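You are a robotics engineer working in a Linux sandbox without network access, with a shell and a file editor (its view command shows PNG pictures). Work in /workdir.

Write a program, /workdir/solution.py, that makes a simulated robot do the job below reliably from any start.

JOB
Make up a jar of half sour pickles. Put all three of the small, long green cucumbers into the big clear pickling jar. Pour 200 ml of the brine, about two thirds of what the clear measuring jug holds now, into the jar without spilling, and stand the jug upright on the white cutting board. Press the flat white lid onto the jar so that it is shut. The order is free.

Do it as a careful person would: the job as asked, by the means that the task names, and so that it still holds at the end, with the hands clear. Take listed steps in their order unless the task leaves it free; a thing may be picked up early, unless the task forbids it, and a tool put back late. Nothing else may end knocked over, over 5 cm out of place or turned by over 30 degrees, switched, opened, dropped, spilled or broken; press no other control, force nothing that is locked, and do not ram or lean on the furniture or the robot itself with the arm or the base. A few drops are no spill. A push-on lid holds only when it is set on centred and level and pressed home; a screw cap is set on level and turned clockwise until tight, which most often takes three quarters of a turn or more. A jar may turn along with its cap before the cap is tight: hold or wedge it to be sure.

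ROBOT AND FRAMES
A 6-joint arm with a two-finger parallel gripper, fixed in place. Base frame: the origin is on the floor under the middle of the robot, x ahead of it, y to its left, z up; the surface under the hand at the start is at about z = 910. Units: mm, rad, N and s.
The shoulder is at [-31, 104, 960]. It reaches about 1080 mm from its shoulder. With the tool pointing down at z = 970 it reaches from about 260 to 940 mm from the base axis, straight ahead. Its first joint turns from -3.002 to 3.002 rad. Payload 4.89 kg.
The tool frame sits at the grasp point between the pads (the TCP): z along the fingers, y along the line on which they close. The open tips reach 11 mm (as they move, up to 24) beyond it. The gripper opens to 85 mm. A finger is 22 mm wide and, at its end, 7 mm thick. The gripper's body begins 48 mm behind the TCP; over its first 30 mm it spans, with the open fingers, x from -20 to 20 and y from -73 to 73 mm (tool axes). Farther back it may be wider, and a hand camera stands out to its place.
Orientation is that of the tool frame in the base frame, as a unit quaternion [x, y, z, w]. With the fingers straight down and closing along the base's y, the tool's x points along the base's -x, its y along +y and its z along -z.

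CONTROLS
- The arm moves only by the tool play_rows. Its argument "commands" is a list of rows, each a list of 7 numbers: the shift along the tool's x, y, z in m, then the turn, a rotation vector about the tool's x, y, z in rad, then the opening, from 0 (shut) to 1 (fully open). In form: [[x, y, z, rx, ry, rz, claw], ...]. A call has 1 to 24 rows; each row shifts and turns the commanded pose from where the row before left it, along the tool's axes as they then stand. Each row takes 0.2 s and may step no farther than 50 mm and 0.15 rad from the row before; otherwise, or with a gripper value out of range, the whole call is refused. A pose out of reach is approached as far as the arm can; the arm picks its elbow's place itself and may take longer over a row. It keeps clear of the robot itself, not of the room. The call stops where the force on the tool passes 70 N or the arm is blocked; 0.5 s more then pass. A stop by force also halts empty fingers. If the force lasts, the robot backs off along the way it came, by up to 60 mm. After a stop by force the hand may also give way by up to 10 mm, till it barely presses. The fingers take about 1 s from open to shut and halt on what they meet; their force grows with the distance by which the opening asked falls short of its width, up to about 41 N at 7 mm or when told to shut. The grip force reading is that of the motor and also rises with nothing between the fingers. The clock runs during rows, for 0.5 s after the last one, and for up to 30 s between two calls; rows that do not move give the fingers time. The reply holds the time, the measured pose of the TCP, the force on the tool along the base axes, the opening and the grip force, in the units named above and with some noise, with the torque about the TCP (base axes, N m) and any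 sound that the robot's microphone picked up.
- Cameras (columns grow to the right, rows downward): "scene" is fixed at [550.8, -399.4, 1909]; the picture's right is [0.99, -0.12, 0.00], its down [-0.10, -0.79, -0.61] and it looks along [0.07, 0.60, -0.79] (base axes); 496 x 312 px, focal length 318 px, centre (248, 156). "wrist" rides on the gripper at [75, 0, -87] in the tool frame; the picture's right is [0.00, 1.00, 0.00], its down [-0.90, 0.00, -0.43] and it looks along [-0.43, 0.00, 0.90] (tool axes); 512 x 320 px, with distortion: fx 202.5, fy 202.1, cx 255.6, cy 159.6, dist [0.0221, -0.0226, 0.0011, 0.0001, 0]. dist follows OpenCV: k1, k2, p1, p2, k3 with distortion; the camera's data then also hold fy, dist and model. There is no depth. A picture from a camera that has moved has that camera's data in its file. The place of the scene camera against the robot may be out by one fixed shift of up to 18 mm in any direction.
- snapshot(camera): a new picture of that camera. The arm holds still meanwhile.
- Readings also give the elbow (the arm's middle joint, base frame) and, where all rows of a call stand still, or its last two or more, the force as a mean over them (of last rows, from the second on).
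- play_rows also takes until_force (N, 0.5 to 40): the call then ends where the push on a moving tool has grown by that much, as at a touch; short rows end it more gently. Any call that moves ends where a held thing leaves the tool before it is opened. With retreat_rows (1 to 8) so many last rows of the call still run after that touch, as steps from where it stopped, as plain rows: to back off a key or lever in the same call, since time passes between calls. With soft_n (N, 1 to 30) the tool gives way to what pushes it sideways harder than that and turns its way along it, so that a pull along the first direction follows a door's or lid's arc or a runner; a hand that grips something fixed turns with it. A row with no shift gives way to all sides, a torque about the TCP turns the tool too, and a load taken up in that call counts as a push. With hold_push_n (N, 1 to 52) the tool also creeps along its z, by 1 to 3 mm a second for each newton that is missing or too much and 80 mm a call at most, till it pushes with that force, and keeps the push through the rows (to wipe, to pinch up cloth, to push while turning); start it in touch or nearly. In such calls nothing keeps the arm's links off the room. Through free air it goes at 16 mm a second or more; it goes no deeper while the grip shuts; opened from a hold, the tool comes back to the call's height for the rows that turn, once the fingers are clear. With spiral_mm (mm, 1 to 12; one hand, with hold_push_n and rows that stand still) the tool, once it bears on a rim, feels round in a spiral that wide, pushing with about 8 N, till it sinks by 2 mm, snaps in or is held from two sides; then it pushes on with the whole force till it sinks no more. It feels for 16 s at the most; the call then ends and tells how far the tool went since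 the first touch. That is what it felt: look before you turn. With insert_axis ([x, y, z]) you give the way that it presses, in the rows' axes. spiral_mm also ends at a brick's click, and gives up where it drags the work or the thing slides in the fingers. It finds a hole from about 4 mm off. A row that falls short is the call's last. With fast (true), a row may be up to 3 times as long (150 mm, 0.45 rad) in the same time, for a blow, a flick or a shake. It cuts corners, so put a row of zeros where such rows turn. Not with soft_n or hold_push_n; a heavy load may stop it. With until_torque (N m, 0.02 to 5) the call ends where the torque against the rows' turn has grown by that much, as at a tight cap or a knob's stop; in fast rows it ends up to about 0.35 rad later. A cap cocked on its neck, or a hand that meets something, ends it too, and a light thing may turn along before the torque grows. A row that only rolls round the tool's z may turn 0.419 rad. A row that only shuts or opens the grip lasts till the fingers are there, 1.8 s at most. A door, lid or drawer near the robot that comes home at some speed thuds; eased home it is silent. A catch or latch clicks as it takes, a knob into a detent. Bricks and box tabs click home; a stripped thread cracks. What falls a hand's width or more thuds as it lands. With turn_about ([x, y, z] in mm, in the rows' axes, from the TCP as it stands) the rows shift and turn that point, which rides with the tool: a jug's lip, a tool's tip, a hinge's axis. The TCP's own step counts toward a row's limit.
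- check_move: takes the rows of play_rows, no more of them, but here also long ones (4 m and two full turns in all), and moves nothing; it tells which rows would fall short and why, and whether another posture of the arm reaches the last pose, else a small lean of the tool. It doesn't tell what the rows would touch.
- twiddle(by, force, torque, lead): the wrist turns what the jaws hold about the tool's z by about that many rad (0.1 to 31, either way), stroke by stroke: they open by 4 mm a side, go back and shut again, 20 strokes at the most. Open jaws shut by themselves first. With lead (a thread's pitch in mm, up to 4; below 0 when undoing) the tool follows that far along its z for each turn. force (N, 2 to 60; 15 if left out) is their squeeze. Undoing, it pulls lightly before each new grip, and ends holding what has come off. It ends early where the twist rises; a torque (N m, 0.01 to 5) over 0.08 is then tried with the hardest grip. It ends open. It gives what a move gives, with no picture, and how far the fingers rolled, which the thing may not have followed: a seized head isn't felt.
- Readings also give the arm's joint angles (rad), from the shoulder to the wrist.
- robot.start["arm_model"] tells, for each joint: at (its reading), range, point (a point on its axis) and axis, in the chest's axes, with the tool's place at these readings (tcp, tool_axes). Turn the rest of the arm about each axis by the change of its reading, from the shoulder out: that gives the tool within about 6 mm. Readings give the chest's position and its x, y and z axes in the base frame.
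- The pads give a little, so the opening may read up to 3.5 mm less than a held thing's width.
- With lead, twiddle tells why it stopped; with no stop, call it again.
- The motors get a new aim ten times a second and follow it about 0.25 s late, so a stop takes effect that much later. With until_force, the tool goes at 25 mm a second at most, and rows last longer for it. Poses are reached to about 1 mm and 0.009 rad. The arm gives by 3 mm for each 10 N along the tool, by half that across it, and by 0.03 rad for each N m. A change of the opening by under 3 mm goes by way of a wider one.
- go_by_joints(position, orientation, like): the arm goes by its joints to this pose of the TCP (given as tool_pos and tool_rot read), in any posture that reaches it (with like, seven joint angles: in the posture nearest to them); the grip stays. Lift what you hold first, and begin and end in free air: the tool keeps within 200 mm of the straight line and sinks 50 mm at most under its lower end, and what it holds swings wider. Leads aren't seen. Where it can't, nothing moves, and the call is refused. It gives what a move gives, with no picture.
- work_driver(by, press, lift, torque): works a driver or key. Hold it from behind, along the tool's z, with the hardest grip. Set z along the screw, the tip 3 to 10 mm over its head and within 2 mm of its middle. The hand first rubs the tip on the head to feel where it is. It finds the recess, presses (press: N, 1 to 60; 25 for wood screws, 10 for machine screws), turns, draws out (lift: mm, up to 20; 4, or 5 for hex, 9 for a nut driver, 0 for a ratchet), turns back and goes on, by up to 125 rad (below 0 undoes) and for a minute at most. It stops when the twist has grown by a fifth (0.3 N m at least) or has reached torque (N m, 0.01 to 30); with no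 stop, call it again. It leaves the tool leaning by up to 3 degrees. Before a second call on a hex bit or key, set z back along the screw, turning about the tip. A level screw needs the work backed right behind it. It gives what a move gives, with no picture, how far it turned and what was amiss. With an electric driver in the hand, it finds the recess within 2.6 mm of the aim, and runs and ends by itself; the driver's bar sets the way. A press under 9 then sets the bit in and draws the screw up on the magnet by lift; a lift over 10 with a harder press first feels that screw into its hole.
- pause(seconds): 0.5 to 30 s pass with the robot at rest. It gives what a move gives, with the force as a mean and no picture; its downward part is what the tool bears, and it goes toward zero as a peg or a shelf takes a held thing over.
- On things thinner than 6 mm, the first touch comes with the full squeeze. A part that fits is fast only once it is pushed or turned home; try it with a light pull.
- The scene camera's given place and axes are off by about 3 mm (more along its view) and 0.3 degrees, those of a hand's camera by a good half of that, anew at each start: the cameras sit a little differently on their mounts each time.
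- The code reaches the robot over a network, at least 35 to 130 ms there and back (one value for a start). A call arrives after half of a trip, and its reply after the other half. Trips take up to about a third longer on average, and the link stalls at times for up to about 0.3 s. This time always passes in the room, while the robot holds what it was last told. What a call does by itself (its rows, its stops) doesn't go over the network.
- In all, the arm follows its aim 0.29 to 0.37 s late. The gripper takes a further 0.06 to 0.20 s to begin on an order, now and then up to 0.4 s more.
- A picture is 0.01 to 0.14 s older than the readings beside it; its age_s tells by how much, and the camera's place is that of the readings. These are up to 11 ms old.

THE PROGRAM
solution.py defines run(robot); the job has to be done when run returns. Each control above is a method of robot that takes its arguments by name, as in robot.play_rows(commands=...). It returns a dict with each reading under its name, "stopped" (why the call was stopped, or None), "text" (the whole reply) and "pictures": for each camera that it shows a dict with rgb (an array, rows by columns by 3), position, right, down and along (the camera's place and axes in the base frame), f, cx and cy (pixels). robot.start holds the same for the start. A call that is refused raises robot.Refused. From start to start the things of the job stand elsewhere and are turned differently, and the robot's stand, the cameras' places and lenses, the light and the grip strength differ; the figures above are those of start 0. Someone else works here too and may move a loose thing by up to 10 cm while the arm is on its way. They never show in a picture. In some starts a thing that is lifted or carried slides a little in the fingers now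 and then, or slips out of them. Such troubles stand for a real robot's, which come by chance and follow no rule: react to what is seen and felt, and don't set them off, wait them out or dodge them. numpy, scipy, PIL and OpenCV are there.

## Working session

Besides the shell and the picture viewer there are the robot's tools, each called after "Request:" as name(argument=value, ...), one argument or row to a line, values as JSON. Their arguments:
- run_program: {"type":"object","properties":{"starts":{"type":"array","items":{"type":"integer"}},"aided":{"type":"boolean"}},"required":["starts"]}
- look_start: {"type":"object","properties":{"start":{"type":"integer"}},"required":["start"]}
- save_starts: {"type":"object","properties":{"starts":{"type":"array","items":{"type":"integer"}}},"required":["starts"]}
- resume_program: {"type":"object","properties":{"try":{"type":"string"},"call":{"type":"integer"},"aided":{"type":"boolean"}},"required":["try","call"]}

Start 0 reads:
time: 0.0
tool_pos: [219.9, 319.6, 1310.9]
tool_rot: [0.0, 1.0, 0.0, 0.0]
wrist_force: [0.2, -0.8, -0.1]
torque: [0.0, 0.01, -0.02]
grip_width: 85.2
finger_force: 0.2
joint angles: [0.723, -0.274, 0.0, 1.358, 1.084, 1.571, 0.721]
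elbow: [-30.6, -70.0, 1368.6]
chest position: [0.1, 0.1, 960.0]
chest axes: [[1.0, 0.0004, 0.0], [-0.0004, 1.0, 0.0], [0.0, 0.0, 1.0]]
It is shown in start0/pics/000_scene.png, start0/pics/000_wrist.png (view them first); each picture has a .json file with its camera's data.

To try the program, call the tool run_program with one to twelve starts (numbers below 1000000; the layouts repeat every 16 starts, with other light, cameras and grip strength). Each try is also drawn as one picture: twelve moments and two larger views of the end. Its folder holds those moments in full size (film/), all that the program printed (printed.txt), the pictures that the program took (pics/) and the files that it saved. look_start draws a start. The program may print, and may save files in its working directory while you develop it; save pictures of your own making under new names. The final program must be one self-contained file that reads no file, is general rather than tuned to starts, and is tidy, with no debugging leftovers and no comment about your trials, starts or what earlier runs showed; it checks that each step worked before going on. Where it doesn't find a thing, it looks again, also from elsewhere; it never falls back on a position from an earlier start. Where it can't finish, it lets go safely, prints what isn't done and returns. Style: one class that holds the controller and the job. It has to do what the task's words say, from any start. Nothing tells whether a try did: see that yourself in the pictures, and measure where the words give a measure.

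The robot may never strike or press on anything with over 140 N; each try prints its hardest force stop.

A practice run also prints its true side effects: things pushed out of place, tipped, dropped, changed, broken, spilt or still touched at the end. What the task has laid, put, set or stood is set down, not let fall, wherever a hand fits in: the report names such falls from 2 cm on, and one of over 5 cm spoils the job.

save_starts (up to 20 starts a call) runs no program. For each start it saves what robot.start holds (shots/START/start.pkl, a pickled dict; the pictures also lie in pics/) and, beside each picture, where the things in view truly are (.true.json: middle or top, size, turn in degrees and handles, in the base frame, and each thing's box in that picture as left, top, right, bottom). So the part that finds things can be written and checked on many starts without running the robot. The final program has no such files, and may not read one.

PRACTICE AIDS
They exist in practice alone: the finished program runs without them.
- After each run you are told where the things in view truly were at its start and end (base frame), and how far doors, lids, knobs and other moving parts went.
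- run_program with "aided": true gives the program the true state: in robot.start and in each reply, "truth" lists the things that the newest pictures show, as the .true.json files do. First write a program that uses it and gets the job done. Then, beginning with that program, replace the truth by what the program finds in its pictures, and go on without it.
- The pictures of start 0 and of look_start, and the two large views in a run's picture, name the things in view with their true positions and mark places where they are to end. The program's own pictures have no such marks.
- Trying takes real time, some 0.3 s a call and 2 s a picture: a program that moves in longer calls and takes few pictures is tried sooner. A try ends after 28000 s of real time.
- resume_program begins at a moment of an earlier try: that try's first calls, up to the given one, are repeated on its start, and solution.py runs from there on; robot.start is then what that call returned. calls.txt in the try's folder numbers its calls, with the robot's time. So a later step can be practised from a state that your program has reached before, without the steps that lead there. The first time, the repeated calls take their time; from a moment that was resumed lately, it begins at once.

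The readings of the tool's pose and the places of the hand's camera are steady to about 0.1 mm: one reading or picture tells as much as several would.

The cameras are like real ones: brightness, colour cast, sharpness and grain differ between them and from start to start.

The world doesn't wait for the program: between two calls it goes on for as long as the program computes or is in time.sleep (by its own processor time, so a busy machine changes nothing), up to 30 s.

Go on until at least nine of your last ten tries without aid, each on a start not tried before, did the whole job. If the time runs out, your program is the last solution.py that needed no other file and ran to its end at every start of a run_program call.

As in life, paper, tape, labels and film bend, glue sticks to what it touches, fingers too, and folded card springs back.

```bash
cd /workdir; ls -laR . | head -50; cat start0/pics/*.json; nproc; python3 -V; pip list 2>/dev/null
```

```text
.:
total 16
drwxr-xr-x  4 agent agent 4096 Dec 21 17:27 .
drwxr-xr-x 22 root  root  4096 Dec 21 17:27 ..
drwxr-xr-x  2 agent agent 4096 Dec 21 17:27 pics
drwxr-xr-x  3 agent agent 4096 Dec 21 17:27 start0

./pics:
total 8
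drwxr-xr-x 2 agent agent 4096 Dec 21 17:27 .
drwxr-xr-x 4 agent agent 4096 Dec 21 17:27 ..

./start0:
total 12
drwxr-xr-x 3 agent agent 4096 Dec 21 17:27 .
drwxr-xr-x 4 agent agent 4096 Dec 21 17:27 ..
drwxr-xr-x 2 agent agent 4096 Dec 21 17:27 pics

./start0/pics:
total 556
drwxr-xr-x 2 agent agent   4096 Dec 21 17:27 .
drwxr-xr-x 3 agent agent   4096 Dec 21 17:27 ..
-rw-r--r-- 1 agent agent    196 Jan  1  1970 000_scene.json
-rw-r--r-- 1 agent agent 314044 Jan  1  1970 000_scene.png
-rw-r--r-- 1 agent agent    268 Jan  1  1970 000_wrist.json
-rw-r--r-- 1 agent agent 236411 Jan  1  1970 000_wrist.png
{"position": [550.8, -399.4, 1909.0], "right": [0.9927, -0.1207, 0.0], "down": [-0.0958, -0.7881, -0.608], "along": [0.0734, 0.6036, -0.7939], "f": 318.0, "cx": 248.0, "cy": 156.0, "age_s": 0.076}{"position": [145.6, 319.1, 1398.0], "right": [-0.0012, 1.0, 0.0], "down": [0.9029, 0.0011, 0.4298], "along": [0.4298, 0.0005, -0.9029], "f": 202.5, "cx": 255.6, "cy": 159.6, "fy": 202.1, "dist": [0.0221, -0.0226, 0.0011, 0.0001, 0], "model": "radial", "age_s": 0.029}2
Python 3.13.15
```

View /workdir/start0/pics/000_scene.png

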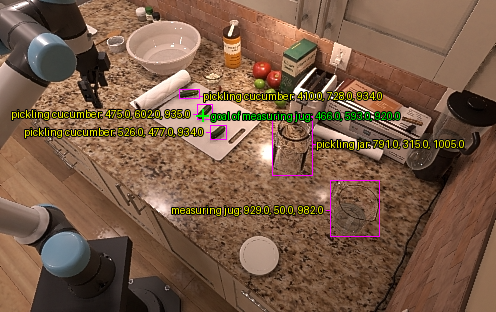

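View /workdir/start0/pics/000_wrist.png

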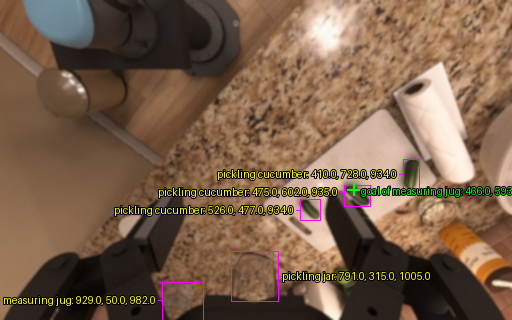

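Request:
save_starts(
  starts=[0,1,2,3,4,5,6,7,8,9,10,11,12,13,14,15],
)

```text
shots/0: start.pkl, pics/000_scene.true.json, pics/000_wrist.true.json
shots/1: start.pkl, pics/000_scene.true.json, pics/000_wrist.true.json
shots/2: start.pkl, pics/000_scene.true.json, pics/000_wrist.true.json
shots/3: start.pkl, pics/000_scene.true.json, pics/000_wrist.true.json
shots/4: start.pkl, pics/000_scene.true.json, pics/000_wrist.true.json
shots/5: start.pkl, pics/000_scene.true.json, pics/000_wrist.true.json
shots/6: start.pkl, pics/000_scene.true.json, pics/000_wrist.true.json
shots/7: start.pkl, pics/000_scene.true.json, pics/000_wrist.true.json
shots/8: start.pkl, pics/000_scene.true.json, pics/000_wrist.true.json
shots/9: start.pkl, pics/000_scene.true.json, pics/000_wrist.true.json
shots/10: start.pkl, pics/000_scene.true.json, pics/000_wrist.true.json
shots/11: start.pkl, pics/000_scene.true.json, pics/000_wrist.true.json
shots/12: start.pkl, pics/000_scene.true.json, pics/000_wrist.true.json
shots/13: start.pkl, pics/000_scene.true.json, pics/000_wrist.true.json
shots/14: start.pkl, pics/000_scene.true.json, pics/000_wrist.true.json
shots/15: start.pkl, pics/000_scene.true.json, pics/000_wrist.true.json
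```

```bash
cd /workdir; python3 -c "
import numpy, scipy, cv2, PIL
print(numpy.__version__, scipy.__version__, cv2.__version__, PIL.__version__)
"; python3 -c "import torch" ; python3 -c "import sklearn"; python3 -c "import matplotlib"; which gcc g++ cc clang; free -g; ls -R shots | head -30
```

```text
2.3.5 1.16.1 4.12.0 12.3.0
               total        used        free      shared  buff/cache   available
Mem:               3           0           3           0           0           3
Swap:              0           0           0
shots:
0
1
10
11
12
13
14
15
2
3
4
5
6
7
8
9

shots/0:
pics
start.pkl

shots/0/pics:
000_scene.json
000_scene.png
000_scene.true.json
000_wrist.json
000_wrist.png
000_wrist.true.json
Traceback (most recent call last):
  File "<string>", line 1, in <module>
    import torch
ModuleNotFoundError: No module named 'torch'
Traceback (most recent call last):
  File "<string>", line 1, in <module>
    import sklearn
ModuleNotFoundError: No module named 'sklearn'
Traceback (most recent call last):
  File "<string>", line 1, in <module>
    import matplotlib
ModuleNotFoundError: No module named 'matplotlib'
which: no gcc in (/usr/local/sbin:/usr/local/bin:/usr/sbin:/usr/bin:/sbin:/bin)
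which: no g++ in (/usr/local/sbin:/usr/local/bin:/usr/sbin:/usr/bin:/sbin:/bin)
which: no cc in (/usr/local/sbin:/usr/local/bin:/usr/sbin:/usr/bin:/sbin:/bin)
which: no clang in (/usr/local/sbin:/usr/local/bin:/usr/sbin:/usr/bin:/sbin:/bin)
```

```bash
cd /workdir; cat shots/0/pics/000_scene.true.json; echo; cat shots/0/pics/000_wrist.true.json; echo; python3 -c "
import pickle
d=pickle.load(open('shots/0/start.pkl','rb'))
for k,v in d.items():
    if k=='pictures':
        for c,p in v.items():
            print(c,{kk:(vv if kk!='rgb' else vv.shape) for kk,vv in p.items()})
    else: print(k,':',v)
"
```

```text
{"time_s": 0.0, "things": [{"name": "pickling cucumber", "centre": [475.0, 602.0, 935.0], "size": [88.0, 31.0, 30.0], "yaw": -129.0, "tilt": 7, "foot_top_z": [917.0, 952.0], "box": [197, 104, 212, 119]}, {"name": "pickling jar", "centre": [791.0, 315.0, 1005.0], "size": [125.0, 125.0, 190.0], "yaw": 65.0, "tilt": 0, "foot_top_z": [910.0, 1100.0], "box": [272, 116, 312, 175]}, {"name": "pickling cucumber", "centre": [410.0, 728.0, 934.0], "size": [91.0, 29.0, 28.0], "yaw": 11.0, "tilt": 7, "foot_top_z": [917.0, 950.0], "box": [179, 89, 199, 98]}, {"name": "pickling cucumber", "centre": [526.0, 477.0, 934.0], "size": [80.0, 32.0, 30.0], "yaw": 40.0, "tilt": 7, "foot_top_z": [917.0, 952.0], "box": [210, 125, 226, 139]}, {"name": "measuring jug", "centre": [929.0, 50.0, 982.0], "size": [173.0, 120.0, 145.0], "yaw": 109.0, "tilt": 0, "foot_top_z": [910.0, 1055.0], "handles": [[903.0, 126.0, 990.0]], "box": [330, 180, 379, 236]}, {"name": "cutting board", "top": [466.0, 593.0, 920.0], "size": [340.0, 260.0], "yaw": -45.0}]}
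{"time_s": 0.0, "things": [{"name": "pickling cucumber", "centre": [475.0, 602.0, 935.0], "size": [88.0, 31.0, 30.0], "yaw": -129.0, "tilt": 7, "foot_top_z": [917.0, 952.0], "box": [344, 185, 370, 206]}, {"name": "pickling jar", "centre": [791.0, 315.0, 1005.0], "size": [125.0, 125.0, 190.0], "yaw": 65.0, "tilt": 0, "foot_top_z": [910.0, 1100.0], "box": [231, 251, 278, 301]}, {"name": "pickling cucumber", "centre": [410.0, 728.0, 934.0], "size": [91.0, 29.0, 28.0], "yaw": 11.0, "tilt": 7, "foot_top_z": [917.0, 950.0], "box": [403, 159, 419, 190]}, {"name": "pickling cucumber", "centre": [526.0, 477.0, 934.0], "size": [80.0, 32.0, 30.0], "yaw": 40.0, "tilt": 7, "foot_top_z": [917.0, 952.0], "box": [300, 199, 320, 220]}, {"name": "measuring jug", "centre": [929.0, 50.0, 982.0], "size": [173.0, 120.0, 145.0], "yaw": 109.0, "tilt": 0, "foot_top_z": [910.0, 1055.0], "handles": [[903.0, 126.0, 990.0]], "box": [162, 282, 203, 323]}, {"name": "cutting board", "top": [466.0, 593.0, 920.0], "size": [340.0, 260.0], "yaw": -45.0}]}
stopped : None
text : time: 0.0
tool_pos: [219.9, 319.6, 1310.9]
tool_rot: [0.0, 1.0, 0.0, 0.0]
wrist_force: [0.2, -0.8, -0.1]
torque: [0.0, 0.01, -0.02]
grip_width: 85.2
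finger_force: 0.2
joint angles: [0.723, -0.274, 0.0, 1.358, 1.084, 1.571, 0.721]
elbow: [-30.6, -70.0, 1368.6]
chest position: [0.1, 0.1, 960.0]
chest axes: [[1.0, 0.0004, 0.0], [-0.0004, 1.0, 0.0], [0.0, 0.0, 1.0]]
time : 0.0
tool_pos : [219.9, 319.6, 1310.9]
tool_rot : [0.0, 1.0, 0.0, 0.0]
wrist_force : [0.2, -0.8, -0.1]
torque : [0.0, 0.01, -0.02]
grip_width : 85.2
finger_force : 0.2
joint angles : [0.723, -0.274, 0.0, 1.358, 1.084, 1.571, 0.721]
elbow : [-30.6, -70.0, 1368.6]
chest position : [0.1, 0.1, 960.0]
chest axes : [[1.0, 0.0004, 0.0], [-0.0004, 1.0, 0.0], [0.0, 0.0, 1.0]]
scene {'position': array([ 550.8, -399.4, 1909. ]), 'right': array([ 0.9927, -0.1207,  0.    ]), 'down': array([-0.0958, -0.7881, -0.608 ]), 'along': array([ 0.0734,  0.6036, -0.7939]), 'f': 318.0, 'cx': 248.0, 'cy': 156.0, 'age_s': 0.076, 'rgb': (312, 496, 3)}
wrist {'position': array([ 145.6,  319.1, 1398. ]), 'right': array([-0.0012,  1.    ,  0.    ]), 'down': array([0.9029, 0.0011, 0.4298]), 'along': array([ 4.298e-01,  5.000e-04, -9.029e-01]), 'f': 202.5, 'cx': 255.6, 'cy': 159.6, 'fy': 202.1, 'dist': array([ 0.0221, -0.0226,  0.0011,  0.0001,  0.    ]), 'model': 'radial', 'age_s': 0.029, 'rgb': (320, 512, 3)}
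arm_model : {'at': [0.72187, -0.27437, 0.0, 1.35717, 1.08298, 1.5708, 0.72134], 'range': [[-2.96706, 2.96706], [-1.65806, 1.95477], [0.0, 0.0], [0.03491, 2.86234], [-1.15192, 4.76475], [-2.96706, 2.96706], [-3.05433, 3.05433]], 'point': [[60.0, 0.0, 0.0], [-31.2, 103.6, 0.0], [-31.2, 103.6, 0.0], [-31.0, -70.8, 409.1], [228.9, 158.0, 592.9], [145.0, 253.3, 592.9], [220.0, 319.4, 492.9]], 'axis': [[0.0, 0.0, 1.0], [-0.6607, 0.7506, 0.0], [0.0, 0.0, 0.0], [-0.6607, 0.7506, 0.0], [0.6607, -0.7506, 0.0], [-0.7506, -0.6607, -0.0001], [0.0001, 0.0001, -1.0]], 'slides': [False, False, False, False, False, False, False], 'tcp': [220.0, 319.4, 350.8], 'tool_axes': [[-1.0, -0.0004, -0.0001], [-0.0004, 1.0, 0.0001], [0.0001, 0.0001, -1.0]]}
```

```bash
cd /workdir; mkdir -p v; python3 -c "
import cv2, numpy as np
for g in range(4):
    ims=[cv2.resize(cv2.imread(f'shots/{i}/pics/000_scene.png'),None,fx=2,fy=2,interpolation=cv2.INTER_CUBIC) for i in range(g*4,g*4+4)]
    print([i.shape for i in ims])
    ims=[cv2.resize(i,(992,624)) for i in ims]
    cv2.imwrite(f'v/m{g}.png',np.vstack([np.hstack(ims[:2]),np.hstack(ims[2:])]))
"
```

```text
[(624, 992, 3), (624, 992, 3), (624, 992, 3), (624, 992, 3)]
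[(624, 992, 3), (624, 992, 3), (624, 992, 3), (624, 992, 3)]
[(624, 992, 3), (624, 992, 3), (624, 992, 3), (624, 992, 3)]
[(624, 992, 3), (624, 992, 3), (624, 992, 3), (624, 992, 3)]
```

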